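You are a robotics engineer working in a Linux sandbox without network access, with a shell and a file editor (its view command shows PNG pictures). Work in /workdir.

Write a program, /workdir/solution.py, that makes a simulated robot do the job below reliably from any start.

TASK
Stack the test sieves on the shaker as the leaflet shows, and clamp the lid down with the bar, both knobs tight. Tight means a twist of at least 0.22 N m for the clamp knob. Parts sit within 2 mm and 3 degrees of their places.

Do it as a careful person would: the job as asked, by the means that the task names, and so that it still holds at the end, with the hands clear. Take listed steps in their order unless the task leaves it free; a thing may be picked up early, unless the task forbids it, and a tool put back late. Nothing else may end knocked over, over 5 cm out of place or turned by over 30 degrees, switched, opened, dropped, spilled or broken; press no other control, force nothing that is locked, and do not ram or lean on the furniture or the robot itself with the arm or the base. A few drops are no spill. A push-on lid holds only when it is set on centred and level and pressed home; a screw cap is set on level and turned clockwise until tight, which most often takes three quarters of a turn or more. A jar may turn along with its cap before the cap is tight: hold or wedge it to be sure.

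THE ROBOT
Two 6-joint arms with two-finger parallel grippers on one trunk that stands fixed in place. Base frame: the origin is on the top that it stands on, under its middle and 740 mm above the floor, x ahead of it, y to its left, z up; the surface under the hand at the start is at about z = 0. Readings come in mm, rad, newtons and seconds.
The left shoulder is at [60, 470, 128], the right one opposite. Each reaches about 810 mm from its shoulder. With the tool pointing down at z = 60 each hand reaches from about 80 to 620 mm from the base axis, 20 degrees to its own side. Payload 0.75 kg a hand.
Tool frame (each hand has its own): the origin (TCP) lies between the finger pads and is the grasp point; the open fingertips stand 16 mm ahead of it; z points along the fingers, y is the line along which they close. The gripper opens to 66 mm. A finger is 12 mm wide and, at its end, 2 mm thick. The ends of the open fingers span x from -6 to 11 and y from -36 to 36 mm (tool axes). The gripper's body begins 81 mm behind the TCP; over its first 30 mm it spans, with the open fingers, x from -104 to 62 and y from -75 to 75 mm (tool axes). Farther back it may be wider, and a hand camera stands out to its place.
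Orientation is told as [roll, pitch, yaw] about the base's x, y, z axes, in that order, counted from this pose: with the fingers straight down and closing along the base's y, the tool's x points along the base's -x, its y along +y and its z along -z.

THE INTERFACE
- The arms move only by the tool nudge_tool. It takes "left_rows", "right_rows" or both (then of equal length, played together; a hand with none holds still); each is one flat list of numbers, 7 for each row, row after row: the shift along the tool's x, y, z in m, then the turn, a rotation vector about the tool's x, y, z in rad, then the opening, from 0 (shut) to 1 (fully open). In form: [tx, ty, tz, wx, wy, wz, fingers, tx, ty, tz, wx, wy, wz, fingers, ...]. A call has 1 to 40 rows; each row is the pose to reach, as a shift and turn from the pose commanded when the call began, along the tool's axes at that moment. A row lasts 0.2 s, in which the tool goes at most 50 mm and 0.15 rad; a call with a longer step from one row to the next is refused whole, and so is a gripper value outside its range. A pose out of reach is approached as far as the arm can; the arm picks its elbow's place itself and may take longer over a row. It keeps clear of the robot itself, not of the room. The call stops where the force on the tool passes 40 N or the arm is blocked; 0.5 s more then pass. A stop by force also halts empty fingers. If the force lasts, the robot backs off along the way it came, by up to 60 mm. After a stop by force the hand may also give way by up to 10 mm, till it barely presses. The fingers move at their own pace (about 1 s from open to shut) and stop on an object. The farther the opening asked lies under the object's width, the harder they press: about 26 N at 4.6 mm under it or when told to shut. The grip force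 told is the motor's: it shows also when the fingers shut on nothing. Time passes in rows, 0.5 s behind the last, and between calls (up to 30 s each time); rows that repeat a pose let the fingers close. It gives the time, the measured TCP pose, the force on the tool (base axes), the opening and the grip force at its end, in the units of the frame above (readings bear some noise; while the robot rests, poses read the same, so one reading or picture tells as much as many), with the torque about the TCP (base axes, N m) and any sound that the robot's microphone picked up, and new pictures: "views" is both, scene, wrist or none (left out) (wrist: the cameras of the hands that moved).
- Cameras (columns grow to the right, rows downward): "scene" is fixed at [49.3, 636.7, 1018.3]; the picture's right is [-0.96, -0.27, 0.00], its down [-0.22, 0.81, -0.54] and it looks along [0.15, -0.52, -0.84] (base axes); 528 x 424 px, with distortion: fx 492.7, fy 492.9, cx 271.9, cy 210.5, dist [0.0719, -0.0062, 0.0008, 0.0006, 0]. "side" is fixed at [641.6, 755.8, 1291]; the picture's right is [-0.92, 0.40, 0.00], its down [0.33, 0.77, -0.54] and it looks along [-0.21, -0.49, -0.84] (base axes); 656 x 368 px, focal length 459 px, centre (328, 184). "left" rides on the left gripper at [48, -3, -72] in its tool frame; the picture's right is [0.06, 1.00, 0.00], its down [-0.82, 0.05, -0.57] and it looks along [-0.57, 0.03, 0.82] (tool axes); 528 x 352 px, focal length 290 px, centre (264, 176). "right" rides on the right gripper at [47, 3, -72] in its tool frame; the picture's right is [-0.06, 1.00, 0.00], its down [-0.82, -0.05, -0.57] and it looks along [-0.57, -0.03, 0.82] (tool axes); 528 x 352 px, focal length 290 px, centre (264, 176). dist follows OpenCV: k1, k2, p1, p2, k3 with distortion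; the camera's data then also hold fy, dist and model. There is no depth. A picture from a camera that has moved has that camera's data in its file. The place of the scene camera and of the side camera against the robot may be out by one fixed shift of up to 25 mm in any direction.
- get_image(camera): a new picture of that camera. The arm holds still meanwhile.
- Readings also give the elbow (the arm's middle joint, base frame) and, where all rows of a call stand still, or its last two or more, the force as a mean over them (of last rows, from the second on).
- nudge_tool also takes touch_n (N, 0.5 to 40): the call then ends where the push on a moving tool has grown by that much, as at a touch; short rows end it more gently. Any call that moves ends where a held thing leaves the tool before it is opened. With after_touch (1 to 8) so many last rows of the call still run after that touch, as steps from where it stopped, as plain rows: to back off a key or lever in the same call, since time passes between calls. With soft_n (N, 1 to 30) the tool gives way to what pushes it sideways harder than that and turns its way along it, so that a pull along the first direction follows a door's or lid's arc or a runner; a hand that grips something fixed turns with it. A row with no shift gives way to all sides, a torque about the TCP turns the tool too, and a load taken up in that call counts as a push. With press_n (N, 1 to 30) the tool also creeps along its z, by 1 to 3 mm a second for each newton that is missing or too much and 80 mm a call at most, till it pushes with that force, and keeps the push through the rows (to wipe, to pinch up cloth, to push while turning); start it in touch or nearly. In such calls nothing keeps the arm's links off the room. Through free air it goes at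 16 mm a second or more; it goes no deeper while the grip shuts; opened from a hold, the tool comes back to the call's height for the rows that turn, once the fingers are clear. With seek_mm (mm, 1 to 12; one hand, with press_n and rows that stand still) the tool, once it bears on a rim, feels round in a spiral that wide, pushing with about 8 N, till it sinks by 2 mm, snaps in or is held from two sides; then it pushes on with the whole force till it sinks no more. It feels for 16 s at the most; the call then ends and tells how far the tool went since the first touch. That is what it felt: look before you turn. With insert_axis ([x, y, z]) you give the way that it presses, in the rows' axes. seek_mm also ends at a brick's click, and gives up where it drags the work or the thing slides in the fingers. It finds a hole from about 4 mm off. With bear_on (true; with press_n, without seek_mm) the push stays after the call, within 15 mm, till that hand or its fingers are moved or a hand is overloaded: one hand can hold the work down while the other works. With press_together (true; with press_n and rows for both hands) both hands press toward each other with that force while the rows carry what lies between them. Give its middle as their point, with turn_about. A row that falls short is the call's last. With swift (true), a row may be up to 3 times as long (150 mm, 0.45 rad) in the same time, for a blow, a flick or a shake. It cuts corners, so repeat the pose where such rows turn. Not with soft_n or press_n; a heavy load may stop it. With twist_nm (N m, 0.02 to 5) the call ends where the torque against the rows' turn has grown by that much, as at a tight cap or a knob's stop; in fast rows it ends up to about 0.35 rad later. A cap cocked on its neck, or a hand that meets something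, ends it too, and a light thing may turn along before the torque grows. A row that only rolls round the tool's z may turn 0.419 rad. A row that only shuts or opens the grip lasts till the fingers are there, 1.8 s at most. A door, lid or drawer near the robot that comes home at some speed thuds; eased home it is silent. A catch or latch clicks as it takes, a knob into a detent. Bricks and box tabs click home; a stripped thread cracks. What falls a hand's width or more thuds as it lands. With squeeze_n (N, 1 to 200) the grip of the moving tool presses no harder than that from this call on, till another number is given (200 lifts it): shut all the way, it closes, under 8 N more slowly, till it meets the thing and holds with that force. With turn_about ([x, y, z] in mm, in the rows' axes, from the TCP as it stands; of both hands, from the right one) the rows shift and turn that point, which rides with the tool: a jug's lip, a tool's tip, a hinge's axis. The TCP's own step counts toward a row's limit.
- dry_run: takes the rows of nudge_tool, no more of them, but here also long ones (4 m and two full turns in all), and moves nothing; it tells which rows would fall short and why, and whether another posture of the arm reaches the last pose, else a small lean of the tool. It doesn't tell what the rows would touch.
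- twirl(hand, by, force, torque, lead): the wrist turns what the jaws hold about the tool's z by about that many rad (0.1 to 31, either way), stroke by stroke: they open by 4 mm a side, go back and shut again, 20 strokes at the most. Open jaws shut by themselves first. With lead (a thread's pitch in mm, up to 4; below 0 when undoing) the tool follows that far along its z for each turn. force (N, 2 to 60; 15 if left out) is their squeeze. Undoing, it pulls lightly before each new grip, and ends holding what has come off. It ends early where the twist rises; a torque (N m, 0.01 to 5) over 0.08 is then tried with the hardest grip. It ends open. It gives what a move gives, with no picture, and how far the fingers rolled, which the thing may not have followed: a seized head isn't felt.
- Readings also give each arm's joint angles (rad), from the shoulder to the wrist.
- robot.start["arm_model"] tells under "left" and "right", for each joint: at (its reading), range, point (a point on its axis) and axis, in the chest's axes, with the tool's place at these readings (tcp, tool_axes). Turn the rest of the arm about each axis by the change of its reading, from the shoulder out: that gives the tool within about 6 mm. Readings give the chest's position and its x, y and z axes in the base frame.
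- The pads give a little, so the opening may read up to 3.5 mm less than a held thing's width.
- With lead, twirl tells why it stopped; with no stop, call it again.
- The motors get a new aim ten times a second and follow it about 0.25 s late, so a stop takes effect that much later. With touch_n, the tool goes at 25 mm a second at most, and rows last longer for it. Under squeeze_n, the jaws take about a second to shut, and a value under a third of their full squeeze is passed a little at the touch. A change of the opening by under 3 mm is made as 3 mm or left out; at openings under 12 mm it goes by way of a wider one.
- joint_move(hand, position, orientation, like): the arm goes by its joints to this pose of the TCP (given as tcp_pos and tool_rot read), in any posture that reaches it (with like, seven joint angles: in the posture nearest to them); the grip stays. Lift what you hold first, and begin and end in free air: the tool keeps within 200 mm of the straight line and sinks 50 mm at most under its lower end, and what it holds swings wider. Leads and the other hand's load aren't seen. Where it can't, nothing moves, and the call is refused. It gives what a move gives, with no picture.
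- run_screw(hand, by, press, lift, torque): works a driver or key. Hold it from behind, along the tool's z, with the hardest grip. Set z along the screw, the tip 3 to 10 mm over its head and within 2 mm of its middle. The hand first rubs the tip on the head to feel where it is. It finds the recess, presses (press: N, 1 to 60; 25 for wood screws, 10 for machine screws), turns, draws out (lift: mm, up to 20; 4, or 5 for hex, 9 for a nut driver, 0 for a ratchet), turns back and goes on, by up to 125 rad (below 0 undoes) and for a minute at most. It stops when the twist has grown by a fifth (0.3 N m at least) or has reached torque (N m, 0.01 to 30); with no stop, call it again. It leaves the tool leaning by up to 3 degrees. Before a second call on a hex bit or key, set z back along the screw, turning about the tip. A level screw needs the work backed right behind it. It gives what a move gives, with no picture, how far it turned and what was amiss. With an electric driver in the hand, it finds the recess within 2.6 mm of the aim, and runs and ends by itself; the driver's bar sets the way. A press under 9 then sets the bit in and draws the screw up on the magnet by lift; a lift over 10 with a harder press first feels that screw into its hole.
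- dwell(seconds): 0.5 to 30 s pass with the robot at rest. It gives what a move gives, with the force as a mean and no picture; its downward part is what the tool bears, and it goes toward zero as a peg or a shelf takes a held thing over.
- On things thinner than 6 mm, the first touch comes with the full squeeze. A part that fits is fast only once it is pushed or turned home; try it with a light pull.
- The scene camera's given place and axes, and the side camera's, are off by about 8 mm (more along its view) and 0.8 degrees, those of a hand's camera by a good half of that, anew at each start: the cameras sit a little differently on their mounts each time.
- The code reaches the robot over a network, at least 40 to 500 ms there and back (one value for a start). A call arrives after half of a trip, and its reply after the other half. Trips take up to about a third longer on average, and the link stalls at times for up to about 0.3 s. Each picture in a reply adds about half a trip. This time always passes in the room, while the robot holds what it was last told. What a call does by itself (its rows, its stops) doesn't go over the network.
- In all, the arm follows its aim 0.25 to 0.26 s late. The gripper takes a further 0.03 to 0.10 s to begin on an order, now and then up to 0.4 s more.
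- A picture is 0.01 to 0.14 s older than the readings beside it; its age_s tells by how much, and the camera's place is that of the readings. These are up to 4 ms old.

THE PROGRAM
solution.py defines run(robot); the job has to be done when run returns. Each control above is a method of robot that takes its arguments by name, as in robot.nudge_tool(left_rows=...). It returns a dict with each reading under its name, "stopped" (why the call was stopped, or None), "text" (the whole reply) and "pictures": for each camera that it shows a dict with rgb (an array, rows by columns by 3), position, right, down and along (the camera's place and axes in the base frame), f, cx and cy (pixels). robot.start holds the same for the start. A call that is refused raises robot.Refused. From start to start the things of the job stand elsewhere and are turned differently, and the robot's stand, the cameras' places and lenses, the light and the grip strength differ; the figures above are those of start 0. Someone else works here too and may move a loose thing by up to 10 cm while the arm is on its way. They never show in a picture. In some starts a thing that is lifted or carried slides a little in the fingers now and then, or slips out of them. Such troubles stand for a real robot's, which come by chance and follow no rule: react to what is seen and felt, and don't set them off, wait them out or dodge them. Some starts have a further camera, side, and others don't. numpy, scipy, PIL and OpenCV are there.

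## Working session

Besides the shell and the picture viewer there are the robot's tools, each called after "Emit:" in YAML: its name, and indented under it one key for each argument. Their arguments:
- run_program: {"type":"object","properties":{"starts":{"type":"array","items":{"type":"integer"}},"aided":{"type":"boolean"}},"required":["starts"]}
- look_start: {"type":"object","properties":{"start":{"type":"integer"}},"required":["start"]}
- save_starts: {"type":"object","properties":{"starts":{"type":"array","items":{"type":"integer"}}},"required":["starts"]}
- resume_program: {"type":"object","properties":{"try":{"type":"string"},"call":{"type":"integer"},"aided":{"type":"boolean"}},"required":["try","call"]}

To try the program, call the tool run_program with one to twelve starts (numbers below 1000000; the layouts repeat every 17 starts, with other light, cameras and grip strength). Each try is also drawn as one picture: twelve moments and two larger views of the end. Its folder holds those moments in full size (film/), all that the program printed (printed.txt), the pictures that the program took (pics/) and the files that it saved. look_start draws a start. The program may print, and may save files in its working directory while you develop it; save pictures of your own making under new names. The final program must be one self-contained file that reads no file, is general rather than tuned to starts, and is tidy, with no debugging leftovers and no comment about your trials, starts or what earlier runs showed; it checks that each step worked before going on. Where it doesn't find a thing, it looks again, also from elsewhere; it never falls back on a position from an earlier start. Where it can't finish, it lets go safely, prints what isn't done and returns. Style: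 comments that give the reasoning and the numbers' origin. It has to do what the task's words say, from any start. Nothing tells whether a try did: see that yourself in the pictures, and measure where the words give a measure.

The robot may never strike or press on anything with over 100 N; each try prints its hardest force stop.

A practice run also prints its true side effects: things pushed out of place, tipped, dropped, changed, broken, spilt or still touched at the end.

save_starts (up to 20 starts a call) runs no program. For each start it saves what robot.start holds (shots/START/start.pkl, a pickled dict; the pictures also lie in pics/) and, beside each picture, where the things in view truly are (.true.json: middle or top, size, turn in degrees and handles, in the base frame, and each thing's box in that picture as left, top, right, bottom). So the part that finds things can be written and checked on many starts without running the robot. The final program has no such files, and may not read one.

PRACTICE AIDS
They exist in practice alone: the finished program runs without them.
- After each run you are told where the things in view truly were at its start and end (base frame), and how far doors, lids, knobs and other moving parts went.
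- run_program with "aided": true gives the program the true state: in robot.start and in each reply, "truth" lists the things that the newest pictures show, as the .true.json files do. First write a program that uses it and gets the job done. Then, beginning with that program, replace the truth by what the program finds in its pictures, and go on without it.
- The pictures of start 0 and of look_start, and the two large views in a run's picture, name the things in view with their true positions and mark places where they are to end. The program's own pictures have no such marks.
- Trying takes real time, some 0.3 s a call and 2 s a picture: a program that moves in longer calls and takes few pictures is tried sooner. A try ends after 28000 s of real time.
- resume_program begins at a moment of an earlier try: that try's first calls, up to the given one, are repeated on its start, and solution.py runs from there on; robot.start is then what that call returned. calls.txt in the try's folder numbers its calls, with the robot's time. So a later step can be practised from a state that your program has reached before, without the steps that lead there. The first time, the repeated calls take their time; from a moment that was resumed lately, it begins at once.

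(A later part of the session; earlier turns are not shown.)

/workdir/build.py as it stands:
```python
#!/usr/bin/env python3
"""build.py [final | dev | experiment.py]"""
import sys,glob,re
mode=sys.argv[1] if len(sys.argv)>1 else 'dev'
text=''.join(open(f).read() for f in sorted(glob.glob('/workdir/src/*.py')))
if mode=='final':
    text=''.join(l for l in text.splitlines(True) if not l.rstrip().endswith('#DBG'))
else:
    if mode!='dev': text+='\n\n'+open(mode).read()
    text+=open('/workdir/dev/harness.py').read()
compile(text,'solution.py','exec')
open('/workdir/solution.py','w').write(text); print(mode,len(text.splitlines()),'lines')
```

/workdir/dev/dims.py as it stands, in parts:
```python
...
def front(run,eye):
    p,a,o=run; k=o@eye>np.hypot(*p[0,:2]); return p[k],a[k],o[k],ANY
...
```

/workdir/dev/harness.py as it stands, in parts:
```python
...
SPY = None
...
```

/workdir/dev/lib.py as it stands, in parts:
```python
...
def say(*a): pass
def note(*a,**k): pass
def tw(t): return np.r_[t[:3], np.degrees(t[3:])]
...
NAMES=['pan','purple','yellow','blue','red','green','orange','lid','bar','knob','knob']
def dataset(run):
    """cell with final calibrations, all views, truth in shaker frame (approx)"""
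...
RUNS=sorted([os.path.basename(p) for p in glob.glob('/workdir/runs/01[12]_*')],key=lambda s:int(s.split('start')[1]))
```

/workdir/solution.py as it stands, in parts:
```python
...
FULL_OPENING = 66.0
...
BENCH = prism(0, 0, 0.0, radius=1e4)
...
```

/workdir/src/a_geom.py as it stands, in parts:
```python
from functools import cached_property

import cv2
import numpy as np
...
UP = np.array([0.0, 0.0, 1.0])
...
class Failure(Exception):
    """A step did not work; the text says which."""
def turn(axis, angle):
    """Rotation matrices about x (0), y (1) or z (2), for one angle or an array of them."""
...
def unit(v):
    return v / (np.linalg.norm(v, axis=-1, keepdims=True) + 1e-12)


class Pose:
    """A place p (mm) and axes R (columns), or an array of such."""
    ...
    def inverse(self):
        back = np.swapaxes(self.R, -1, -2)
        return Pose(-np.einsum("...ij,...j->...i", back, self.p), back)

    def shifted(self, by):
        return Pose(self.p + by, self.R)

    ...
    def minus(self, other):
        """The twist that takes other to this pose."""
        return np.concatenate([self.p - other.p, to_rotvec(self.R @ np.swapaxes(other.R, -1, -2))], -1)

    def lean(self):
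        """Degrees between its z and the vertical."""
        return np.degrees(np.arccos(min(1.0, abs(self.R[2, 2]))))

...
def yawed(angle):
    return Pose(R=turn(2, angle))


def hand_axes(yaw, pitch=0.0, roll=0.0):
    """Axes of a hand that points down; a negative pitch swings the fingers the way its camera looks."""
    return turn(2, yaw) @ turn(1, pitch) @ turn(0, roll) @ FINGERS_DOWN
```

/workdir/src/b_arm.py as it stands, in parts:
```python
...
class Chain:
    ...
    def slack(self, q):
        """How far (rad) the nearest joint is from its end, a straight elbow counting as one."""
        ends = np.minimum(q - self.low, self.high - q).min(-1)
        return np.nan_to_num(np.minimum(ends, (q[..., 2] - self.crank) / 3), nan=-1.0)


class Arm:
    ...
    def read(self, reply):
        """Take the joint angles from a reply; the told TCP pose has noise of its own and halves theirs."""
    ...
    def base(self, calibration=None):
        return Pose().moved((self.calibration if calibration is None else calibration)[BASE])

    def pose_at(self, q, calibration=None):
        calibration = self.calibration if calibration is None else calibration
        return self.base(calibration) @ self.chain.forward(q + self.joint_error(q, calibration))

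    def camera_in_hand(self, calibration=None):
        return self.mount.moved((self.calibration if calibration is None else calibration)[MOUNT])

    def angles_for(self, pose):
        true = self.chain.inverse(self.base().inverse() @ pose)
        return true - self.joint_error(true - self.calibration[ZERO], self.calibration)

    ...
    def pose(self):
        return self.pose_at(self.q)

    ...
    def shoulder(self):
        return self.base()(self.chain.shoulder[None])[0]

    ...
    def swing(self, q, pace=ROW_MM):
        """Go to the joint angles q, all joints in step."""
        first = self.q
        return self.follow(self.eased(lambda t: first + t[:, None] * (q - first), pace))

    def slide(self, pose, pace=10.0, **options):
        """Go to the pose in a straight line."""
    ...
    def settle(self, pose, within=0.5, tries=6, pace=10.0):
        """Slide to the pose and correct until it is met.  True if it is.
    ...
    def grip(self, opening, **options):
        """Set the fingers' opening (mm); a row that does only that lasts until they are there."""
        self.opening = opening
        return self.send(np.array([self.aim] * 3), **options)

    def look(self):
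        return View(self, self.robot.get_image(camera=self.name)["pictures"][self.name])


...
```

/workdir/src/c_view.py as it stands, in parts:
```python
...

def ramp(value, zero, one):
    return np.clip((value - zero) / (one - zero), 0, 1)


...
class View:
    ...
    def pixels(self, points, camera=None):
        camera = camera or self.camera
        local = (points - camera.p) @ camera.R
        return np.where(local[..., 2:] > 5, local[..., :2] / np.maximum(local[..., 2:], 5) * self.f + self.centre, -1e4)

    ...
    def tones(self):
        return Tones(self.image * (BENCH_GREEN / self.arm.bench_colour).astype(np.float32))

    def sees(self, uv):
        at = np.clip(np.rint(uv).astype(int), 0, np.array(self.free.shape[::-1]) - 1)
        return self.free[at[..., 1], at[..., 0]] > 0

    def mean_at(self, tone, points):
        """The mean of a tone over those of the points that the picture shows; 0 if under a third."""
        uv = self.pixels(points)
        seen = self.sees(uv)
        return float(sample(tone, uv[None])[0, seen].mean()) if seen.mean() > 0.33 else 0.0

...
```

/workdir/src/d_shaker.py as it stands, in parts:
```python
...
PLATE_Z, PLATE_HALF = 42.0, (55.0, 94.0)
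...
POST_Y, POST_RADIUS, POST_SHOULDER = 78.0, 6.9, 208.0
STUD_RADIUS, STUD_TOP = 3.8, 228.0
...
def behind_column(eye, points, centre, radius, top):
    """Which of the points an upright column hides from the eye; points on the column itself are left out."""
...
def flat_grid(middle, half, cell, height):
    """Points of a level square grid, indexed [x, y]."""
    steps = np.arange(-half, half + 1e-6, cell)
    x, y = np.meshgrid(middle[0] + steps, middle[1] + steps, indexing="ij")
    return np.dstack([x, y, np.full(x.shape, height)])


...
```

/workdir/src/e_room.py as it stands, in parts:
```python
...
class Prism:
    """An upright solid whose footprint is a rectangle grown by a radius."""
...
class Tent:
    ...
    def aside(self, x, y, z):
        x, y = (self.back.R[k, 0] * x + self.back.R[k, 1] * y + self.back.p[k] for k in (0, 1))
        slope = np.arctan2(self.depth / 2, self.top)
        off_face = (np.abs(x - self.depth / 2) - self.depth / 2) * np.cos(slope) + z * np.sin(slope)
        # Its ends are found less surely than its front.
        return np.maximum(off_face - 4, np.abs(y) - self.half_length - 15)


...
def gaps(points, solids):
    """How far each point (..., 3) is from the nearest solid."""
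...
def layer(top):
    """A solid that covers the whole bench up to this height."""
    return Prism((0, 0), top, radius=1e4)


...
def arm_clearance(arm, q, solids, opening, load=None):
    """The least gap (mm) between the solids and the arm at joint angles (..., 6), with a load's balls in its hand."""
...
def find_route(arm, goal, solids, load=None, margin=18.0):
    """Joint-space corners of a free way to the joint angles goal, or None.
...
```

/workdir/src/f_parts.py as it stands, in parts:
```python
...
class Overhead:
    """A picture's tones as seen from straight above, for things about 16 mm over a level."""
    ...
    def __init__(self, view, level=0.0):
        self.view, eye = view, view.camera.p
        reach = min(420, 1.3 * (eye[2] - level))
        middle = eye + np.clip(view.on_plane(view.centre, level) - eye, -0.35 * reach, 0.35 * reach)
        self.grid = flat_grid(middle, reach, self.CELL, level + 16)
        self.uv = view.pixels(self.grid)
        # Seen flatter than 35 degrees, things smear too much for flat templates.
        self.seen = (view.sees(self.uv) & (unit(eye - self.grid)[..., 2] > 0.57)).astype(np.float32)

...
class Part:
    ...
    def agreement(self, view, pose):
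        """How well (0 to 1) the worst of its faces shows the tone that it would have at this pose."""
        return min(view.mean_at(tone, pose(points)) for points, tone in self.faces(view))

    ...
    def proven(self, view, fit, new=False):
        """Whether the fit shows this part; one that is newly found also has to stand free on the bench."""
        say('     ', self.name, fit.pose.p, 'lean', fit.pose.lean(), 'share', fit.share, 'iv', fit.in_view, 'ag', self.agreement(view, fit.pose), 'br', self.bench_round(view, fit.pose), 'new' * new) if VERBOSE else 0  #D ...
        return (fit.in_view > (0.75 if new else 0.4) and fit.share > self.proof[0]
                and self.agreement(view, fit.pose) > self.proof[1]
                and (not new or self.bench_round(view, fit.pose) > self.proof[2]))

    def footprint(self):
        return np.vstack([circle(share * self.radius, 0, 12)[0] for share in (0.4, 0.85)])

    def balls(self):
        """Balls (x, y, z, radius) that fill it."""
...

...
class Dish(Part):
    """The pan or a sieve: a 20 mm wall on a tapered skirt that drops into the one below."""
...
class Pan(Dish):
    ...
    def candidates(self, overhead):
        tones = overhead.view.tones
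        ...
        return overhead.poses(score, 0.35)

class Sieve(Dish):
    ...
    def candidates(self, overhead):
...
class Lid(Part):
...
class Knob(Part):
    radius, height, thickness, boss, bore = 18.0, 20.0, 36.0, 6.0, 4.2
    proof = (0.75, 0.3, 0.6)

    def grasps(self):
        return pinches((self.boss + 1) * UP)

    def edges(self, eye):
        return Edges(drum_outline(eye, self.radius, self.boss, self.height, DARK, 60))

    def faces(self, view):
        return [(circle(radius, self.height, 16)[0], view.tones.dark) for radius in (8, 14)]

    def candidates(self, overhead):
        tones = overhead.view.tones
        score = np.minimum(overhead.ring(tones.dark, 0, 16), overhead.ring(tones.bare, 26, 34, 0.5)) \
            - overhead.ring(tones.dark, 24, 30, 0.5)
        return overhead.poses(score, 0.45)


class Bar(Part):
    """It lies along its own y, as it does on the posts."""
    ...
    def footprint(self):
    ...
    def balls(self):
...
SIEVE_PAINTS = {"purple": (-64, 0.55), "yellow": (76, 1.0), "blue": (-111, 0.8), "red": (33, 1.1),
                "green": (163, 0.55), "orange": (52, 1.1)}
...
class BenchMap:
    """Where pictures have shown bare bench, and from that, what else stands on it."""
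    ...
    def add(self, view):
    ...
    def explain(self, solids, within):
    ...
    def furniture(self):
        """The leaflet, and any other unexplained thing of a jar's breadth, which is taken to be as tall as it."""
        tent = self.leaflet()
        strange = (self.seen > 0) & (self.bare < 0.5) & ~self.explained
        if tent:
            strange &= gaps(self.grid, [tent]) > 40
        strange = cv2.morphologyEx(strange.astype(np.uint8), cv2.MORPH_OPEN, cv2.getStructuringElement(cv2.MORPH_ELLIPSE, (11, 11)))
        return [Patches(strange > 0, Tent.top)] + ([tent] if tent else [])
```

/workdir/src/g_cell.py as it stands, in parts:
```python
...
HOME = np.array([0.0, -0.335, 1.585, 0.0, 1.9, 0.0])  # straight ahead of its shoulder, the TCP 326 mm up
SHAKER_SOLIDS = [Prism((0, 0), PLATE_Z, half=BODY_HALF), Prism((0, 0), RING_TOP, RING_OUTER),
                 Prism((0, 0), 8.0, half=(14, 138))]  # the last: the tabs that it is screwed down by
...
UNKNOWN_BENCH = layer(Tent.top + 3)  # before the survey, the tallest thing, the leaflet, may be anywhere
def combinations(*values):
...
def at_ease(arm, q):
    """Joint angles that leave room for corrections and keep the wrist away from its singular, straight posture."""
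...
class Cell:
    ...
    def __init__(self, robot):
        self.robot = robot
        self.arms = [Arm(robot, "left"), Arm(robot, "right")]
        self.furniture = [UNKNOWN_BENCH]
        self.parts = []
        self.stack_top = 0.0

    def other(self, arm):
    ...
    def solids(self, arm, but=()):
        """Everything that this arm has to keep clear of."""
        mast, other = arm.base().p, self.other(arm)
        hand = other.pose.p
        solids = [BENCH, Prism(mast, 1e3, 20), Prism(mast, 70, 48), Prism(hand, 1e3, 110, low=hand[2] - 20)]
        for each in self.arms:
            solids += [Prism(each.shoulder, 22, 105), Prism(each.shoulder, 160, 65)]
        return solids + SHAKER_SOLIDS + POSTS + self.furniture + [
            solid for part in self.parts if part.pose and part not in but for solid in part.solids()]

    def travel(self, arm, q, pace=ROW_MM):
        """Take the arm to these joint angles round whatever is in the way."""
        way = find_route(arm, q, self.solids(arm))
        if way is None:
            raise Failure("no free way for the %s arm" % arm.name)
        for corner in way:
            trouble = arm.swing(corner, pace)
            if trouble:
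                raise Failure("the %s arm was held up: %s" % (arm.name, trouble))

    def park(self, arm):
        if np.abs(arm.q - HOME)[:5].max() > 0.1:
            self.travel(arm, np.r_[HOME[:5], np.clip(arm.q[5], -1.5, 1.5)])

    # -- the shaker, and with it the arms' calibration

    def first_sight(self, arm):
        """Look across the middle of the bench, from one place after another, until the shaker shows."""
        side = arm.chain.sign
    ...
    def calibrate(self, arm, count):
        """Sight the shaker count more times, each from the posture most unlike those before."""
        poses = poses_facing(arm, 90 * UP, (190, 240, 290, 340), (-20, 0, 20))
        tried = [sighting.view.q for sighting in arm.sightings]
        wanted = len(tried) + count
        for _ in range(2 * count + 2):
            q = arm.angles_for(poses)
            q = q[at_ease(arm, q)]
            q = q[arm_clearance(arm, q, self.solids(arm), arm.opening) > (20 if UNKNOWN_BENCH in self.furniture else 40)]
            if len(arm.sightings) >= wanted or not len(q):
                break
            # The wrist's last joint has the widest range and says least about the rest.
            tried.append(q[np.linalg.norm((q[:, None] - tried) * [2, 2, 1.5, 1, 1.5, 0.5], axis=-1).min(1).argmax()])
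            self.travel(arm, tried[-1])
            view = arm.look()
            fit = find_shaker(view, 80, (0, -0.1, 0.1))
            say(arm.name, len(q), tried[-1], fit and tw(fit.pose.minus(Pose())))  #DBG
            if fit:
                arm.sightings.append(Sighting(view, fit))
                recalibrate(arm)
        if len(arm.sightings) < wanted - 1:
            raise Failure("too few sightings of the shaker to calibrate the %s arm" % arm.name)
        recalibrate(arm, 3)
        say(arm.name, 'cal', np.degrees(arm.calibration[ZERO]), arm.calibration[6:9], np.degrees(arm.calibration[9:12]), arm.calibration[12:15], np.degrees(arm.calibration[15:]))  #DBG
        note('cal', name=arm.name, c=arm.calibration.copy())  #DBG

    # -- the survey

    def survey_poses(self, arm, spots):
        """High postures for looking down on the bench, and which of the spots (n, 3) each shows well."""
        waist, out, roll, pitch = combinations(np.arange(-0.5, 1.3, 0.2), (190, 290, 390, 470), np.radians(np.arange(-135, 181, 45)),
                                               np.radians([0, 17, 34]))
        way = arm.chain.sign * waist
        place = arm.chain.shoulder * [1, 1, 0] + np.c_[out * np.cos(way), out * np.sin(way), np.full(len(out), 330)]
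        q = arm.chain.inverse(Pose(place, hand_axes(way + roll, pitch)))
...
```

View /workdir/tmp/a.png

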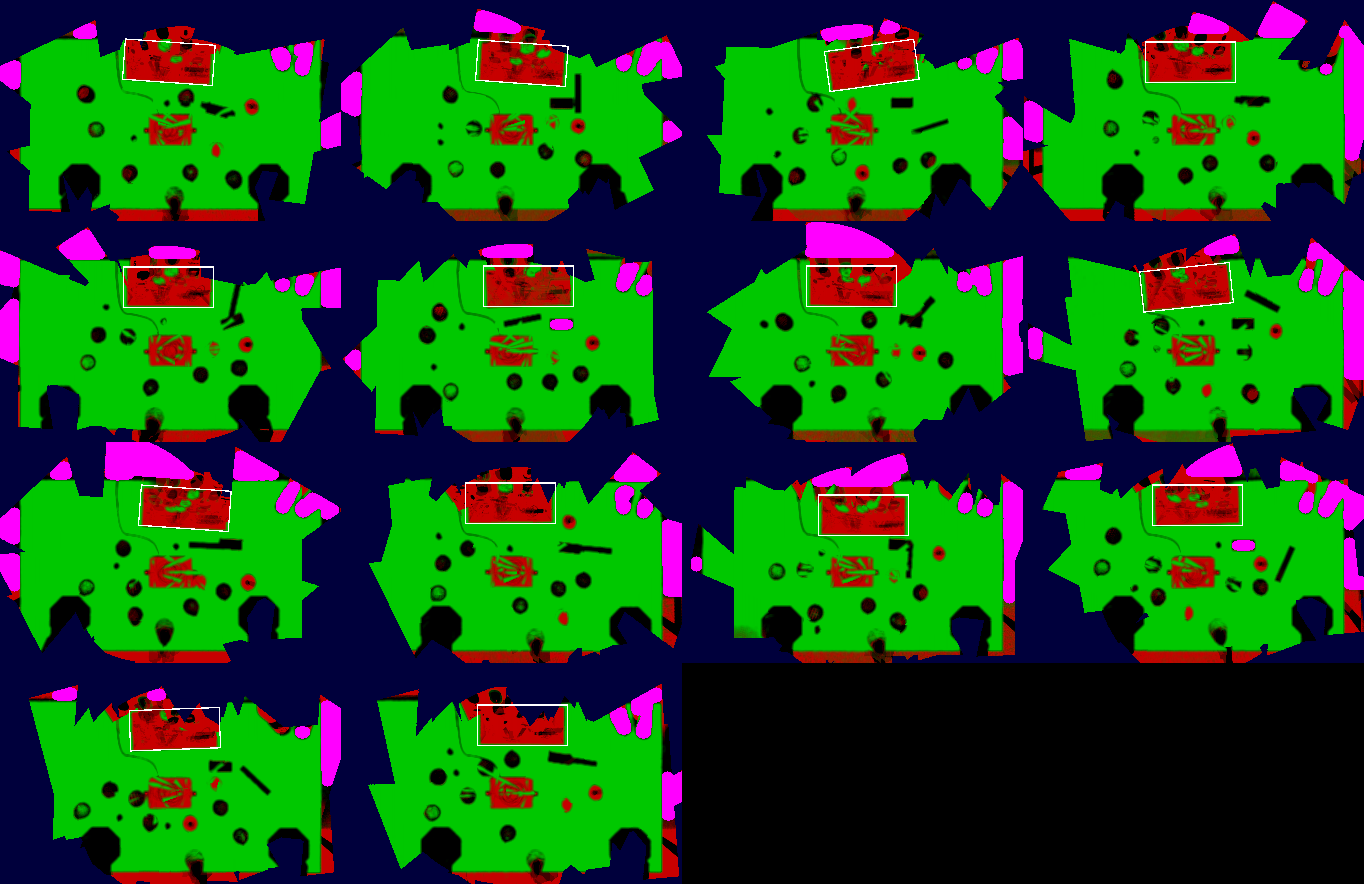

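```bash
cd /workdir; python - <<'E'
def sub(f,a,b,c=1):
    s=open(f).read(); assert a in s,(f,a); open(f,'w').write(s.replace(a,b,c))
sub('src/e_room.py','''        # Its ends are found less surely than its front.
        return np.maximum(off_face - 4, np.abs(y) - self.half_length - 15)''','''        # The map places its edges to about a centimetre.
        return np.maximum(off_face, np.abs(y) - self.half_length) - 12''')
sub('src/f_parts.py','''        uv = view.pixels(self.grid)
        return view.sees(uv) & (unit(view.camera.p - self.grid)[..., 2] > 0.55), uv
''','''        eye, uv = view.camera.p, view.pixels(self.grid)
        seen = view.sees(uv) & (unit(eye - self.grid)[..., 2] > 0.55)
        for y in (-POST_Y, POST_Y):  # the polished posts mirror the bench and would pass for it
            seen[seen] = ~behind_column(eye, self.grid[seen], (0, y), POST_RADIUS + 2, STUD_TOP)
        return seen, uv
''')
sub('src/f_parts.py','''        strange = cv2.morphologyEx(strange.astype(np.uint8), cv2.MORPH_OPEN, cv2.getStructuringElement(cv2.MORPH_ELLIPSE, (11, 11)))
''','''        # A 65 mm disc fits into a jar, but not into the bar's flat rest or the cable.
        strange = cv2.morphologyEx(strange.astype(np.uint8), cv2.MORPH_OPEN, disc(13))
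''')
sub('src/c_view.py','''def ramp(''','''def disc(size):
    return cv2.getStructuringElement(cv2.MORPH_ELLIPSE, (size, size))


def ramp(''')
s=open('src/g_cell.py').read()
s=s[:s.index('    # -- the survey')]
s=s.replace('''        self.furniture = [UNKNOWN_BENCH]
        self.parts = []
        self.stack_top = 0.0
''','''        self.dishes = [Pan("pan")] + [Sieve(name, *paint) for name, paint in SIEVE_PAINTS.items()]
        self.lid, self.bar, self.knobs = Lid("lid"), Bar("bar"), [Knob("knob"), Knob("knob")]
        self.parts = self.dishes + [self.lid, self.bar] + self.knobs
        self.map, self.furniture = BenchMap(), [UNKNOWN_BENCH]

    @property
    def stack_top(self):
        return max([part.pose.p[2] + part.height for part in self.dishes + [self.lid] if part.placed], default=0.0)
''')
s=s.replace('''        solids = [BENCH, Prism(mast, 1e3, 20)''','''        solids = [Prism(mast, 1e3, 20)''')
s=s.replace('''        way = find_route(arm, q, self.solids(arm))
''','''        load = None
        if arm.held:
            load = arm.held.balls()
            load[:, :3] = arm.hold(load[:, :3])
        # Parts get moved about by others, so all of the bench counts as covered with them.
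        way = find_route(arm, q, self.solids(arm) + [layer(Dish.height)], load)
''')
s=s.replace('''    def park(self, arm):
        if np.abs(arm.q - HOME)[:5].max() > 0.1:
            self.travel(arm, np.r_[HOME[:5], np.clip(arm.q[5], -1.5, 1.5)])
''','''    def park(self, arm):
        if np.abs(arm.q - HOME)[:5].max() > 0.1:
            self.travel(arm, np.r_[HOME[:5], np.clip(arm.q[5], -1.5, 1.5)])

    def take_turn(self, arm):
        """Only one arm is out over the bench at a time."""
        self.park(self.other(arm))
''')
s=s.replace('''arm_clearance(arm, q, self.solids(arm), arm.opening) > (20''','''arm_clearance(arm, q, self.solids(arm) + [layer(Dish.height)], arm.width) > (20''')
s+='''    # -- the parts on the bench

    def work_area(self):
        """Spots on the bench, 25 mm apart, that lie ahead of the robot and in reach of an arm."""
        spots = flat_grid((0, 0), 800, 25, 0).reshape(-1, 3)
        x, y, _ = self.arms[0].base().inverse()(spots).T
        out = np.min([np.linalg.norm((spots - arm.shoulder)[:, :2], axis=1) for arm in self.arms], 0)
        return spots[(out > 150) & (out < 660) & (x > 20) & (x < 620) & (np.abs(y) < 660)]

    def sweep(self, arm, spots, weights):
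        """Yield pictures from above, each from the posture that shows most of the spots' weight, and lower that."""
        waist, out, roll, pitch = combinations(np.arange(-0.5, 1.3, 0.2), (190, 290, 390, 470),
                                               np.radians(np.arange(-135, 181, 45)), np.radians([0, 17, 34]))
        way = arm.chain.sign * waist
        place = arm.chain.shoulder * [1, 1, 0] + np.c_[out * np.cos(way), out * np.sin(way), np.full(len(out), 330)]
        self.take_turn(arm)
        q = arm.chain.inverse(Pose(place, hand_axes(way + roll, pitch)))
        q = q[at_ease(arm, q)]
        q = q[arm_clearance(arm, q, self.solids(arm), FULL_OPENING) > 20]
        view, shows = arm.sightings[0].view, []
        # A spot counts only with a sieve's breadth of free picture round it, and seen from above.
        roomy = cv2.erode(view.free, disc(45))
        for camera in arm.pose_at(q) @ arm.camera_in_hand():
            uv = np.clip(np.rint(view.pixels(spots, camera)).astype(int), 0, np.array(roomy.shape[::-1]) - 1)
            shows.append((roomy[uv[:, 1], uv[:, 0]] > 0) & (unit(camera.p - spots)[:, 2] > 0.75)
                         & ~behind_column(camera.p, spots, (0, 0), 90, max(self.stack_top, 60))
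                         & ~behind_column(camera.p, spots, arm.shoulder[:2], 100, 400))
        shows = np.array(shows)
        while True:
            # Of postures that show about as much, take the nearest.
            best = (shows @ weights * (1 - 0.02 * np.abs(q - arm.q).max(1))).argmax()
            self.take_turn(arm)
            if arm.opening < FULL_OPENING:
                arm.grip(FULL_OPENING)
            self.travel(arm, q[best])
            weights[shows[best]] *= 0.1
            yield arm.look()

    def notice(self, view):
        """Bring what is known of the loose parts up to date with a picture.  Returns those that it shows."""
        overhead, shown = Overhead(view), []
        for part in self.parts:
            if part.placed or part is view.arm.held:
                continue
            if part.pose:
                fit = part.fit(view, part.pose, part.spread, 9)
                if fit.in_view > 0.4 and part.proven(view, fit):
                    # A glimpse of an edge of it says less than what is known already.
                    part.pose = fit.pose if fit.in_view > 0.5 else part.pose
                    shown.append(part)
                    continue
                if view.mean_at(view.tones.bare, part.pose(part.footprint())) > 0.75:
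                    say('   gone', part.name)  #DBG
                    part.pose = None
                elif fit.in_view < 0.6:
                    continue
            others = self.solids(view.arm, but=[part])
            fits = [part.fit(view, guess, part.spread, 9) for guess in part.candidates(overhead)]
            fits = [fit for fit in fits if part.proven(view, fit, new=True)
                    and gaps(fit.pose.p + 10 * UP, [s for s in others if not isinstance(s, Patches) and s is not UNKNOWN_BENCH]) > part.radius - 12]
            if fits:
                part.pose = max(fits, key=lambda fit: fit.share).pose
                say('   found', part.name, part.pose.p)  #DBG
                shown.append(part)
        self.map.add(view)
        self.map.explain([solid for part in shown for solid in part.solids()], 40)
        return shown

    def survey(self):
        """Calibrate both arms on the shaker, and find the parts and whatever else stands on the bench."""
        for arm in self.arms:
            arm.swing(HOME)
        for arm in self.arms:
            self.take_turn(arm)
            self.first_sight(arm)
            self.calibrate(arm, 5)
            spots = self.work_area()
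            own_side = arm.base().inverse()(spots)[:, 1] * arm.chain.sign < 60
            views = list(islice(self.sweep(arm, spots, own_side.astype(float)), 6))
            # Seen from up there, most of any picture is bare bench.
            arm.bench_colour = np.median([np.median(view.image[view.free > 0], 0) for view in views], 0)
            for view in views:
                self.notice(view)
        for part in self.parts:
            if not part.pose:
                self.search(part)
        self.map.explain(SHAKER_SOLIDS, 50)
        # Next to the robot there are only its own feet and the bench's edge.
        self.map.explained |= self.arms[0].base().inverse()(self.map.grid)[..., 0] < 180
        self.furniture = self.map.furniture()
        # Now that the tall things are known, the hands can come down to where they will work.
        for arm in self.arms[::-1]:
            self.take_turn(arm)
            self.calibrate(arm, 4)

    def search(self, part, near=None):
        """Look for a part, first round where it last was, then all over the bench with both arms in turn."""
        spots = self.work_area()
        weights = np.ones(len(spots))
        if near is not None:
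            weights += 300 * np.exp(-0.5 * (np.linalg.norm((spots - near)[:, :2], axis=1) / 90) ** 2)
        middle = weights @ spots / weights.sum()
        for arm in 2 * sorted(self.arms, key=lambda arm: np.linalg.norm(arm.shoulder - middle)):
            for view in islice(self.sweep(arm, spots, weights), 4):
                self.notice(view)
                if part.pose:
                    return
        raise Failure("the %s is nowhere to be seen" % part.name)
'''
open('src/g_cell.py','w').write(s)
sub('src/a_geom.py','from functools import cached_property\n','from functools import cached_property\nfrom itertools import islice\n')
E
cat > src/h_hand.py <<'E'


# ---------------------------------------------------------------- picking up and setting down

HOVER = 65.0  # above a grasp: the camera shows the part and its neighbours
CLEAR = 12.0  # between the fingertips, or a held part, and what they are about to go down to
STACK_PITCH = Dish.height - Dish.engagement


def comfort(arm, hands, solids, part, lifts):
    """How well the arm can take each of the hand poses and rise from it by the lifts; under 0 where it can't.

    The measure is mm of room; 0.01 rad to the end of a joint's range counts as one.
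    """
    q = arm.angles_for(Pose(hands.p[..., None, :] + np.outer(lifts, UP), hands.R[..., None, :, :]))
    room = arm_clearance(arm, q, solids, part.opening) - 3
    # A wrist near straight would whirl about at each small correction.
    joints = 100 * np.minimum(arm.chain.slack(q) - 0.035, np.nan_to_num(q[..., 4]) / 3 - 0.08)
    return (np.minimum(np.minimum(room, joints), 15) + 0.01 * np.minimum(room, joints)).min(-1)


class Handler(Cell):
    """Moves single parts, and checks each move by eye."""

    def prospects(self, arm, part, pose, lifts):
        """For each of the part's grasps, the best comfort in which the arm can hold it at that pose, and at what turn."""
        grasps = part.grasps()
        hands = pose @ yawed(part.turns[:, None]) @ grasps
        scores = comfort(arm, hands, self.solids(arm, but=[part]) + [layer(-8)], part, lifts)
        # Upright is best; the bar alone has no other way to dodge.
        return scores.max(0) * (1 - np.abs(grasps.R[:, 2, 0]) / 2), part.turns[scores.argmax(0)]

    def plan(self, part, start, goal, upright=False):
        """The best (comfort, arm, grasp in the part's frame) for carrying a part from one pose to another."""
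        plans, grasps = [], part.grasps()
        for arm in self.arms:
            taking, turns = self.prospects(arm, part, start, (0, HOVER))
            setting, _ = self.prospects(arm, part, goal, (0, part.engagement + CLEAR + 10))
            scores = np.minimum(taking, setting) + 0.01 * np.minimum(taking + setting, 0)
            best = scores.argmax()
            plans.append((scores[best], arm, yawed(turns[best]) @ grasps[best]))
        return max(plans, key=lambda plan: plan[0])

    def pick(self, arm, part, grasp):
        """Take hold of a part and lift it.  False, with nothing touched, if it no longer lies where it did."""
        self.take_turn(arm)
        arm.grip(part.opening)
        self.travel(arm, arm.angles_for((part.pose @ grasp).shifted(HOVER * UP)))
        over_top = part.height - (grasp.p[2] - 16) + CLEAR
        for lift, shift in ((over_top, 20), (0, 8)):
            before = part.pose
            if part not in self.notice(arm.look()):
                part.pose = None
            say('  pick', part.name, part.pose and tw(part.pose.minus(before)), part.pose and part.pose.p)  #DBG
            if not part.pose or np.linalg.norm((part.pose.p - before.p)[:2]) > shift:
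                return False
            arm.settle((part.pose @ grasp).shifted(lift * UP), within=1.0, tries=3)
            say('   at', tw(arm.pose.minus((part.pose @ grasp).shifted(lift * UP))))  #DBG
        arm.grip(0)
        arm.held, arm.hold, part.pose = part, arm.pose.inverse() @ part.pose, None
        say('   width', arm.width, arm.reply[arm.name + '_grasp_force'])  #DBG
        trouble = arm.slide(arm.pose.shifted(45 * UP))
        if trouble:
            raise Failure("the %s was not lifted: %s" % (part.name, trouble))
        self.check_hold(arm)
        return True

    def check_hold(self, arm):
        """Measure how the held part sits in the fingers."""
        part, view = arm.held, arm.look()
        guess = arm.pose @ arm.hold
        axes = np.kron(np.eye(2), guess.R)
        spread = axes @ np.diag(part.hold_spread ** 2) @ axes.T
        fit = max((part.fit(view, guess, spread, within) for within in (2, 6)), key=lambda fit: fit.score)
        say('  hold', part.name, 'w', arm.width, 'change', tw((guess.inverse() @ fit.pose).minus(Pose())), 'share', fit.share, 'iv', fit.in_view, 'ag', part.agreement(view, fit.pose))  #DBG
        note('fit', part=part.name, pose=(fit.pose.p, fit.pose.R), cam=(view.camera.p, view.camera.R), arm=arm.name)  #DBG
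        if fit.share < 0.3:
            raise Failure("the %s is not in the fingers" % part.name)
        arm.hold = arm.pose.inverse() @ fit.pose

    def bring(self, arm, goal):
        """Carry the held part to just over a goal.  Returns the goal, turned as suits the arm best."""
        part = arm.held
        lift = part.engagement + CLEAR
        hands = goal @ yawed(part.turns) @ arm.hold.inverse()
        scores = comfort(arm, hands, self.solids(arm), part, (0, lift + 10))
        goal = goal @ yawed(part.turns[scores.argmax()])
        say('  bring', scores.max(), arm.angles_for(goal @ arm.hold.inverse()))  #DBG
        if scores.max() < -2:
            raise Failure("the %s can't be set down as it is held" % part.name)
        self.travel(arm, arm.angles_for(goal.shifted(lift * UP) @ arm.hold.inverse()))
        self.check_hold(arm)
        return goal

    def lower(self, arm, goal):
        """Line the held part up just clear of the goal and let it down.  Returns by how many mm it stays too high."""
        hand = goal @ arm.hold.inverse()
        arm.settle(hand.shifted((arm.held.engagement + 4) * UP), within=0.6)
        say('   over', tw(arm.pose.minus(hand)))  #DBG
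        arm.slide(hand, pace=3, learn=False)
        say('   down', tw(arm.pose.minus(hand)))  #DBG
        return arm.pose.p[2] - hand.p[2]

    def release(self, arm):
        """Open the fingers and raise them clear."""
        part, part.pose = arm.held, arm.pose @ arm.hold
        arm.grip(part.opening)
        arm.held = None
        arm.slide(arm.pose.shifted(28 * UP), pace=6)

    def inspect(self, arm, part, goal):
        """How far (mm, degrees) a part that was just set down lies from its goal."""
        view = arm.look()
        fit = part.fit(view, goal, [4, 4, 4, 0.08, 0.08, max(part.spread[5], 1e-4)], 3)
        say('  inspect', part.name, tw(fit.pose.minus(goal)), 'share', fit.share, 'iv', fit.in_view, 'ag', part.agreement(view, fit.pose))  #DBG
        note('fit', part=part.name, pose=(fit.pose.p, fit.pose.R), cam=(view.camera.p, view.camera.R), arm=arm.name)  #DBG
        return fit
E
cat >> dev/harness.py <<'E'
import zlib, io, os
class _P(pickle.Pickler):
    def persistent_id(s, o):
        if isinstance(o, Spy): return 'robot'
        if o is UNKNOWN_BENCH: return 'UNKNOWN_BENCH'
        if isinstance(o, type) and globals().get(o.__name__) is o and o.__module__ == Pose.__module__: return o.__name__
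        if isinstance(o, Tones) or isinstance(o, np.ndarray) and o.shape == (352, 528, 3): return 'none'
class _U(pickle.Unpickler):
    def persistent_load(s, p): return SPY if p == 'robot' else None if p == 'none' else globals()[p]
def checkpoint(job, tag=''):
    b = io.BytesIO(); _P(b).dump(job); n = len(SPY.log) - 1
    open('ckpt_%d.z' % n, 'wb').write(zlib.compress(b.getvalue(), 1)); say('checkpoint', tag, n)
def restore(path):
    return _U(io.BytesIO(zlib.decompress(open(path, 'rb').read()))).load()
E
cat > dev/e5.py <<'E'
def run(robot):
    say('can read', os.path.exists('/workdir/build.py'), os.getcwd())
    c = Handler(robot); c.survey(); checkpoint(c, 'survey')
    for p in c.parts: say(p.name, p.pose.p)
    for k, part in enumerate(c.dishes + [c.lid]):
        goal = Pose([0, 0, PLATE_Z + k * STACK_PITCH])
        for attempt in range(4):
            if not part.pose: c.search(part, last)
            last = part.pose.p
            score, arm, grasp = c.plan(part, part.pose, goal)
            say('PLAN', part.name, score, arm.name, grasp.p, grasp.lean())
            if score < 0: return
            if c.pick(arm, part, grasp): break
        goal = c.bring(arm, goal); c.lower(arm, goal); c.release(arm); c.inspect(arm, part, goal)
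        part.pose, part.placed = goal, True
        checkpoint(c, part.name)
E
./build.py dev/e5.py; cat > tmp/t_not.py <<'E'
exec(open('dev/lib.py').read())
VERBOSE=False
for run in RUNS[:int(sys.argv[1])]:
    c,V,T=dataset(run); t0=time.time(); c.__class__=Handler
    for a in c.arms: a.bench_colour=np.median([np.median(v.image[v.free>0],0) for v in V if v.arm is a and v.survey],0); a.q=HOME.copy()
    for v in V:
        if v.survey: c.notice(v)
    tr=[np.r_[t['centre'][:2]]+T['shift'][:2] for t in T['all'][:11]]
    print(run,round(time.time()-t0),[p.name[:4]+':'+(str(int(min(np.linalg.norm(p.pose.p[:2]-t) for t,n in zip(tr,NAMES) if n==NAMES[j]))) if p.pose else '--') for j,p in enumerate(c.parts)])
    c.map.explain(SHAKER_SOLIDS, 50); c.map.explained |= c.arms[0].base().inverse()(c.map.grid)[..., 0] < 180
    c.furniture=c.map.furniture(); out=[]; t0=time.time()
    for k,p in enumerate(c.parts):
        goal=Pose([0,0,42+20*k]) if k<8 else Pose([0,0,208]) if k==8 else Pose([0,78*(2*k-19),220])
        if p.pose:
            s,a,g=c.plan(p,p.pose,goal); out.append('%s%.0f/%.0f'%(a.name[0],s,g.lean()))
        else: out.append('--')
        p.pose=goal; p.placed=True
    print('      ',out,round(time.time()-t0,1))
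E
python tmp/t_not.py 14
```

```text
dev/e5.py 1580 lines
011_start0 5 ['pan:7', 'purp:6', 'yell:6', 'blue:11', 'red :13', 'gree:7', 'oran:7', 'lid:8', 'bar:8', 'knob:10', 'knob:8']
       ['r4/0', 'l4/0', 'r3/20', 'l4/0', 'r3/20', 'l4/0', 'r4/0', 'r3/20', 'r-0/30', 'r1/30', 'l6/0'] 0.4
012_start1 6 ['pan:7', 'purp:10', 'yell:8', 'blue:7', 'red :15', 'gree:9', 'oran:5', 'lid:5', 'bar:8', 'knob:8', 'knob:4']
       ['r4/0', 'r3/30', 'r3/20', 'l4/0', 'r2/20', 'l4/0', 'l4/10', 'r3/10', 'r-1/30', 'r-79/30', 'l7/10'] 0.4
012_start2 5 ['pan:2', 'purp:3', 'yell:7', 'blue:2', 'red :0', 'gree:4', 'oran:2', 'lid:1', 'bar:10', 'knob:2', 'knob:1']
       ['l4/0', 'l1/20', 'r3/10', 'l4/0', 'r4/0', 'l4/0', 'l4/10', 'l2/30', 'r-0/30', 'l4/30', 'l7/30'] 0.4
012_start3 5 ['pan:5', 'purp:10', 'yell:11', 'blue:4', 'red :8', 'gree:4', 'oran:6', 'lid:5', 'bar:6', 'knob:3', 'knob:4']
       ['l4/10', 'l3/20', 'l4/0', 'l4/0', 'r0/30', 'l4/0', 'l4/0', 'l2/30', 'r-79/30', 'l9/10', 'l7/30'] 0.4
011_start4 6 ['pan:7', 'purp:12', 'yell:7', 'blue:10', 'red :13', 'gree:11', 'oran:13', 'lid:7', 'bar:12', 'knob:4', 'knob:9']
       ['r4/0', 'r4/0', 'r4/0', 'l3/20', 'l3/20', 'l3/20', 'l3/30', 'r3/10', 'r-0/30', 'r-79/30', 'r7/20'] 0.4
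012_start5 4 ['pan:5', 'purp:8', 'yell:7', 'blue:7', 'red :3', 'gree:1', 'oran:3', 'lid:7', 'bar:8', 'knob:6', 'knob:5']
       ['r4/0', 'l4/0', 'r3/10', 'l4/0', 'r4/0', 'l3/20', 'l4/0', 'r3/20', 'l-2/30', 'l6/30', 'l8/20'] 0.4
012_start6 6 ['pan:6', 'purp:13', 'yell:6', 'blue:8', 'red :10', 'gree:9', 'oran:4', 'lid:6', 'bar:5', 'knob:7', 'knob:7']
       ['l4/10', 'l4/10', 'r3/20', 'l4/0', 'l4/10', 'l4/0', 'l3/20', 'r-79/30', 'r-79/30', 'l6/10', 'l7/20'] 0.4
012_start7 5 ['pan:1', 'purp:6', 'yell:4', 'blue:3', 'red :3', 'gree:2', 'oran:1', 'lid:2', 'bar:0', 'knob:5', 'knob:6']
       ['l4/20', 'l4/0', 'r3/20', 'l4/0', 'l3/20', 'l4/10', 'l4/0', 'r-79/30', 'r-79/30', 'l4/10', 'l3/10'] 0.4
012_start8 7 ['pan:5', 'purp:8', 'yell:10', 'blue:0', 'red :11', 'gree:3', 'oran:8', 'lid:4', 'bar:6', 'knob:4', 'knob:3']
       ['r4/0', 'l3/30', 'r4/0', 'l4/0', 'r3/20', 'l3/20', 'l3/0', 'r3/20', 'r-0/30', 'l2/30', 'r3/20'] 0.4
012_start9 6 ['pan:8', 'purp:10', 'yell:11', 'blue:7', 'red :14', 'gree:7', 'oran:4', 'lid:6', 'bar:9', 'knob:8', 'knob:4']
       ['r3/20', 'l4/0', 'l4/10', 'l4/0', 'r1/30', 'l3/20', 'l4/0', 'r-79/30', 'r-79/30', 'l6/10', 'l4/10'] 0.4
012_start10 6 ['pan:2', 'purp:11', 'yell:4', 'blue:6', 'red :6', 'gree:4', 'oran:9', 'lid:0', 'bar:0', 'knob:7', 'knob:--']
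       ['l4/0', 'l4/0', 'r1/20', 'l4/0', 'r1/30', 'l4/0', 'l3/20', 'r-79/30', 'r-79/30', 'l1/20', '--'] 0.4
012_start11 6 ['pan:3', 'purp:3', 'yell:1', 'blue:1', 'red :4', 'gree:3', 'oran:7', 'lid:2', 'bar:2', 'knob:3', 'knob:1']
       ['l4/30', 'l2/20', 'r3/20', 'l4/0', 'l4/0', 'l4/0', 'l4/0', 'r2/30', 'r-79/30', 'r3/20', 'l6/30'] 0.4
012_start13 6 ['pan:1', 'purp:4', 'yell:2', 'blue:5', 'red :4', 'gree:1', 'oran:5', 'lid:1', 'bar:4', 'knob:4', 'knob:3']
       ['l4/20', 'l4/0', 'r3/20', 'l4/0', 'l3/10', 'l4/0', 'l4/0', 'l3/10', 'l-79/30', 'l7/10', 'l8/20'] 0.4
012_start16 3 ['pan:6', 'purp:14', 'yell:3', 'blue:10', 'red :5', 'gree:8', 'oran:9', 'lid:4', 'bar:11', 'knob:13', 'knob:12']
       ['l4/20', 'l4/0', 'l4/10', 'l4/0', 'l4/0', 'l4/10', 'l4/0', 'r-79/30', 'r-79/30', 'l2/10', 'l6/0'] 0.4
```

```bash
cd /workdir; python - <<'E'
def sub(f,a,b,c=1):
    s=open(f).read(); assert a in s,(f,a); open(f,'w').write(s.replace(a,b,c))
sub('src/h_hand.py','''        hands = pose @ yawed(part.turns[:, None]) @ grasps
        scores = comfort(arm, hands, self.solids(arm, but=[part]) + [layer(-8)], part, lifts)
''','''        scores = comfort(arm, pose @ yawed(part.turns[:, None]) @ grasps, self.beside(arm, part, pose), part, lifts)
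''')
sub('src/h_hand.py','''    def prospects(''','''    def beside(self, arm, part, pose):
        """The solids that a hand holding the part at this pose could meet: not what the part itself lies on."""
        level = pose.p[2] + (part.engagement if pose.p[2] > Dish.height else 0) + 3
        return [solid for solid in self.solids(arm, but=[part]) if solid.top > level] + [layer(-20)]

    def prospects(''')
sub('src/h_hand.py','comfort(arm, hands, self.solids(arm), part, (0, lift + 10))','comfort(arm, hands, self.beside(arm, part, goal), part, (0, lift + 10))')
sub('src/f_parts.py','''    radius, height, thickness, boss, bore = 18.0, 20.0, 36.0, 6.0, 4.2
''','''    radius, height, thickness, engagement, boss, bore = 18.0, 20.0, 36.0, 8.0, 6.0, 4.2
''')
E
./build.py dev/e5.py; python tmp/t_not.py 5
```

```text
dev/e5.py 1584 lines
011_start0 5 ['pan:7', 'purp:6', 'yell:6', 'blue:11', 'red :13', 'gree:7', 'oran:7', 'lid:8', 'bar:8', 'knob:10', 'knob:8']
       ['r14/10', 'l14/10', 'r6/20', 'l14/10', 'l5/30', 'l15/0', 'r14/10', 'r13/20', 'r11/30', 'l11/30', 'l15/0'] 0.3
012_start1 5 ['pan:7', 'purp:10', 'yell:8', 'blue:7', 'red :15', 'gree:9', 'oran:5', 'lid:5', 'bar:8', 'knob:8', 'knob:4']
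       ['r14/10', 'r5/30', 'r9/30', 'l14/10', 'r14/0', 'l14/10', 'l13/20', 'r14/10', 'r10/10', 'r-79/30', 'l14/10'] 0.3
012_start2 5 ['pan:2', 'purp:3', 'yell:7', 'blue:2', 'red :0', 'gree:4', 'oran:2', 'lid:1', 'bar:10', 'knob:2', 'knob:1']
       ['l13/10', 'l12/10', 'r9/20', 'l14/10', 'r15/0', 'l14/10', 'l11/30', 'r7/30', 'r10/30', 'l11/30', 'l11/30'] 0.3
012_start3 5 ['pan:5', 'purp:10', 'yell:11', 'blue:4', 'red :8', 'gree:4', 'oran:6', 'lid:5', 'bar:6', 'knob:3', 'knob:4']
       ['l11/30', 'l11/30', 'l10/30', 'l14/10', 'r0/30', 'l15/0', 'l15/0', 'l6/30', 'l-79/30', 'l14/10', 'l11/30'] 0.3
011_start4 6 ['pan:7', 'purp:12', 'yell:7', 'blue:10', 'red :13', 'gree:11', 'oran:13', 'lid:7', 'bar:12', 'knob:4', 'knob:9']
       ['r14/10', 'r14/10', 'r11/30', 'l9/20', 'l10/20', 'l8/20', 'l11/30', 'r15/0', 'r14/10', 'r-79/30', 'r11/30'] 0.4
```

Emit:
run_program:
  starts: [0]
  aided: true

```text
start 0: the program ran to its end; ended at 358 s after 132 calls; force stops 0; side effects: none; picture: runs/013_start0/film.png
truly, at the start (base frame, mm): sieve pan middle [235.0, -206.0, 14.0], turned 29.0 degrees; test sieve middle [119.0, 222.0, 14.0], turned -82.0 degrees; test sieve middle [91.0, -292.0, 14.0], turned -44.0 degrees; test sieve middle [502.0, 436.0, 14.0], turned 64.0 degrees; test sieve middle [120.0, -78.0, 14.0], turned 91.0 degrees; test sieve middle [331.0, 388.0, 14.0], turned 166.0 degrees; test sieve middle [486.0, -55.0, 14.0], turned -175.0 degrees; sieve lid middle [444.0, -384.0, 13.0], turned -140.0 degrees; clamp bar middle [428.0, -215.0, 20.0], turned -105.0 degrees; clamp knob middle [460.0, 38.0, 10.0], turned 22.0 degrees; clamp knob middle [288.0, 201.0, 10.0], turned -38.0 degrees; bar rest middle [428.0, -215.0, 7.0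], turned -105.0 degrees
truly, at the end (base frame, mm): sieve pan middle [331.0, 19.0, 60.0], turned -51.0 degrees; test sieve middle [326.0, 18.0, 84.0], turned 66.0 degrees; test sieve middle [91.0, -292.0, 14.0], turned -44.0 degrees; test sieve middle [502.0, 436.0, 14.0], turned 64.0 degrees; test sieve middle [120.0, -78.0, 14.0], turned 91.0 degrees; test sieve middle [331.0, 388.0, 14.0], turned 166.0 degrees; test sieve middle [486.0, -55.0, 14.0], turned -175.0 degrees; sieve lid middle [444.0, -384.0, 13.0], turned -140.0 degrees; clamp bar middle [428.0, -215.0, 20.0], turned -105.0 degrees; clamp knob middle [460.0, 38.0, 10.0], turned 22.0 degrees; clamp knob middle [288.0, 201.0, 10.0], turned -38.0 degrees; bar rest middle [428.0, -215.0, 7.0], turned -105.0 degrees; leaflet middle [662.0, 28.0, 133.0], turned -93.0 degrees
```

```bash
cd /workdir; ls runs/013_start0; awk '/checkpoint survey/{f=1} f||/can read/' runs/013_start0/say.txt | grep -v '^\[[0-9]*\]       ' | cut -c1-200
```

```text
calls.txt
ckpt_107.z
ckpt_132.z
ckpt_78.z
film
film.png
log.pkl
pics
printed.txt
say.txt
solution.py
[0] can read True /workdir/runs/013_start0
[78] checkpoint survey 78
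[78] pan [ -93.26 -226.36    0.32]
[78] purple sieve [-214.98  203.04   -8.28]
[78] yellow sieve [-242.66 -309.31   -8.8 ]
[78] blue sieve [177.47 423.06  -8.97]
[78] red sieve [-215.84  -97.83  -11.71]
[78] green sieve [ -0.93 369.52  -9.27]
[78] orange sieve [158.8  -74.04  -4.96]
[78] lid [ 116.73 -402.92   -4.49]
[78] bar [ 101.15 -235.55   12.08]
[78] knob [134.95  21.55 -10.59]
[78] knob [-41.54 181.1   -5.96]
[78] PLAN pan 1.87 left [31.31 23.27 31.86] 30.0
[82]   pick pan [ 2.33 -3.77 -3.63 -0.12 -0.17  0.  ] [ -90.94 -230.13   -3.31]
[85]    at [ 0.85 -0.18  0.3   0.07  0.01 -0.08]
[86]   pick pan [-0.66  0.56  0.79 -0.41  0.57 -0.  ] [ -91.6  -229.56   -2.52]
[88]    at [-0.37 -0.03  0.73  0.02  0.04  0.12]
[89]    width 3.2 26.4
[91]   hold pan w 3.2 change [-0.99  0.63  0.34  1.17  1.36  0.  ] share 0.58 iv 0.44 ag 0.48
[91]   bring 10.0 [ 0.79  0.8   0.93  0.65  1.45 -1.7 ]
[98]   hold pan w 3.2 change [ 0.15 -1.81  0.98 -1.57 -0.32 -0.  ] share 0.65 iv 0.45 ag 0.47
[103]    over [-0.05  0.59 10.11  0.06 -0.04  0.04]
[104]    down [ 0.92 -0.46  7.65 -0.32 -0.37  0.11]
[107]   inspect pan [ 1.81 -1.52  0.11 -2.12 -4.98 -0.  ] share 0.54 iv 0.66 ag 0.7
[107] checkpoint pan 107
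[107] PLAN purple sieve 13.85 left [30.69 23.71 30.36] 10.0
[112]   pick purple sieve [ 5.01 -1.97  6.54 -0.23  0.    0.  ] [-209.97  201.07   -1.74]
[115]    at [-0.55  1.17 -1.5   0.14  0.13 -0.08]
[116]   pick purple sieve [ 0.01  1.14  0.37 -0.02 -0.06  0.  ] [-209.95  202.21   -1.37]
[117]    at [ 0.66  0.06  0.93 -0.12 -0.06 -0.02]
[118]    width 2.0 26.5
[120]   hold purple sieve w 2.0 change [-1.62 -0.39 -4.03 -3.15 -0.76  0.  ] share 0.78 iv 0.53 ag 0.93
[120]   bring 14.06 [1.03 0.4  1.45 0.2  1.08 2.77]
[124]   hold purple sieve w 2.0 change [ 0.25 -0.24 -0.34  0.22 -1.49  0.  ] share 0.65 iv 0.55 ag 0.95
[128]    over [ 0.06 -0.27 10.07  0.06 -0.12 -0.08]
[129]    down [ 0.04 -0.33  4.31 -0.3  -0.1   0.03]
[132]   inspect purple sieve [-0.8  -2.97  4.98 -6.91 -1.68  0.  ] share 0.6 iv 0.71 ag 1.0
[132] checkpoint purple sieve 132
[132] PLAN yellow sieve -51.61 right [-2.3  38.94 31.86] 30.0
[132] cpu 14.65 time None
```

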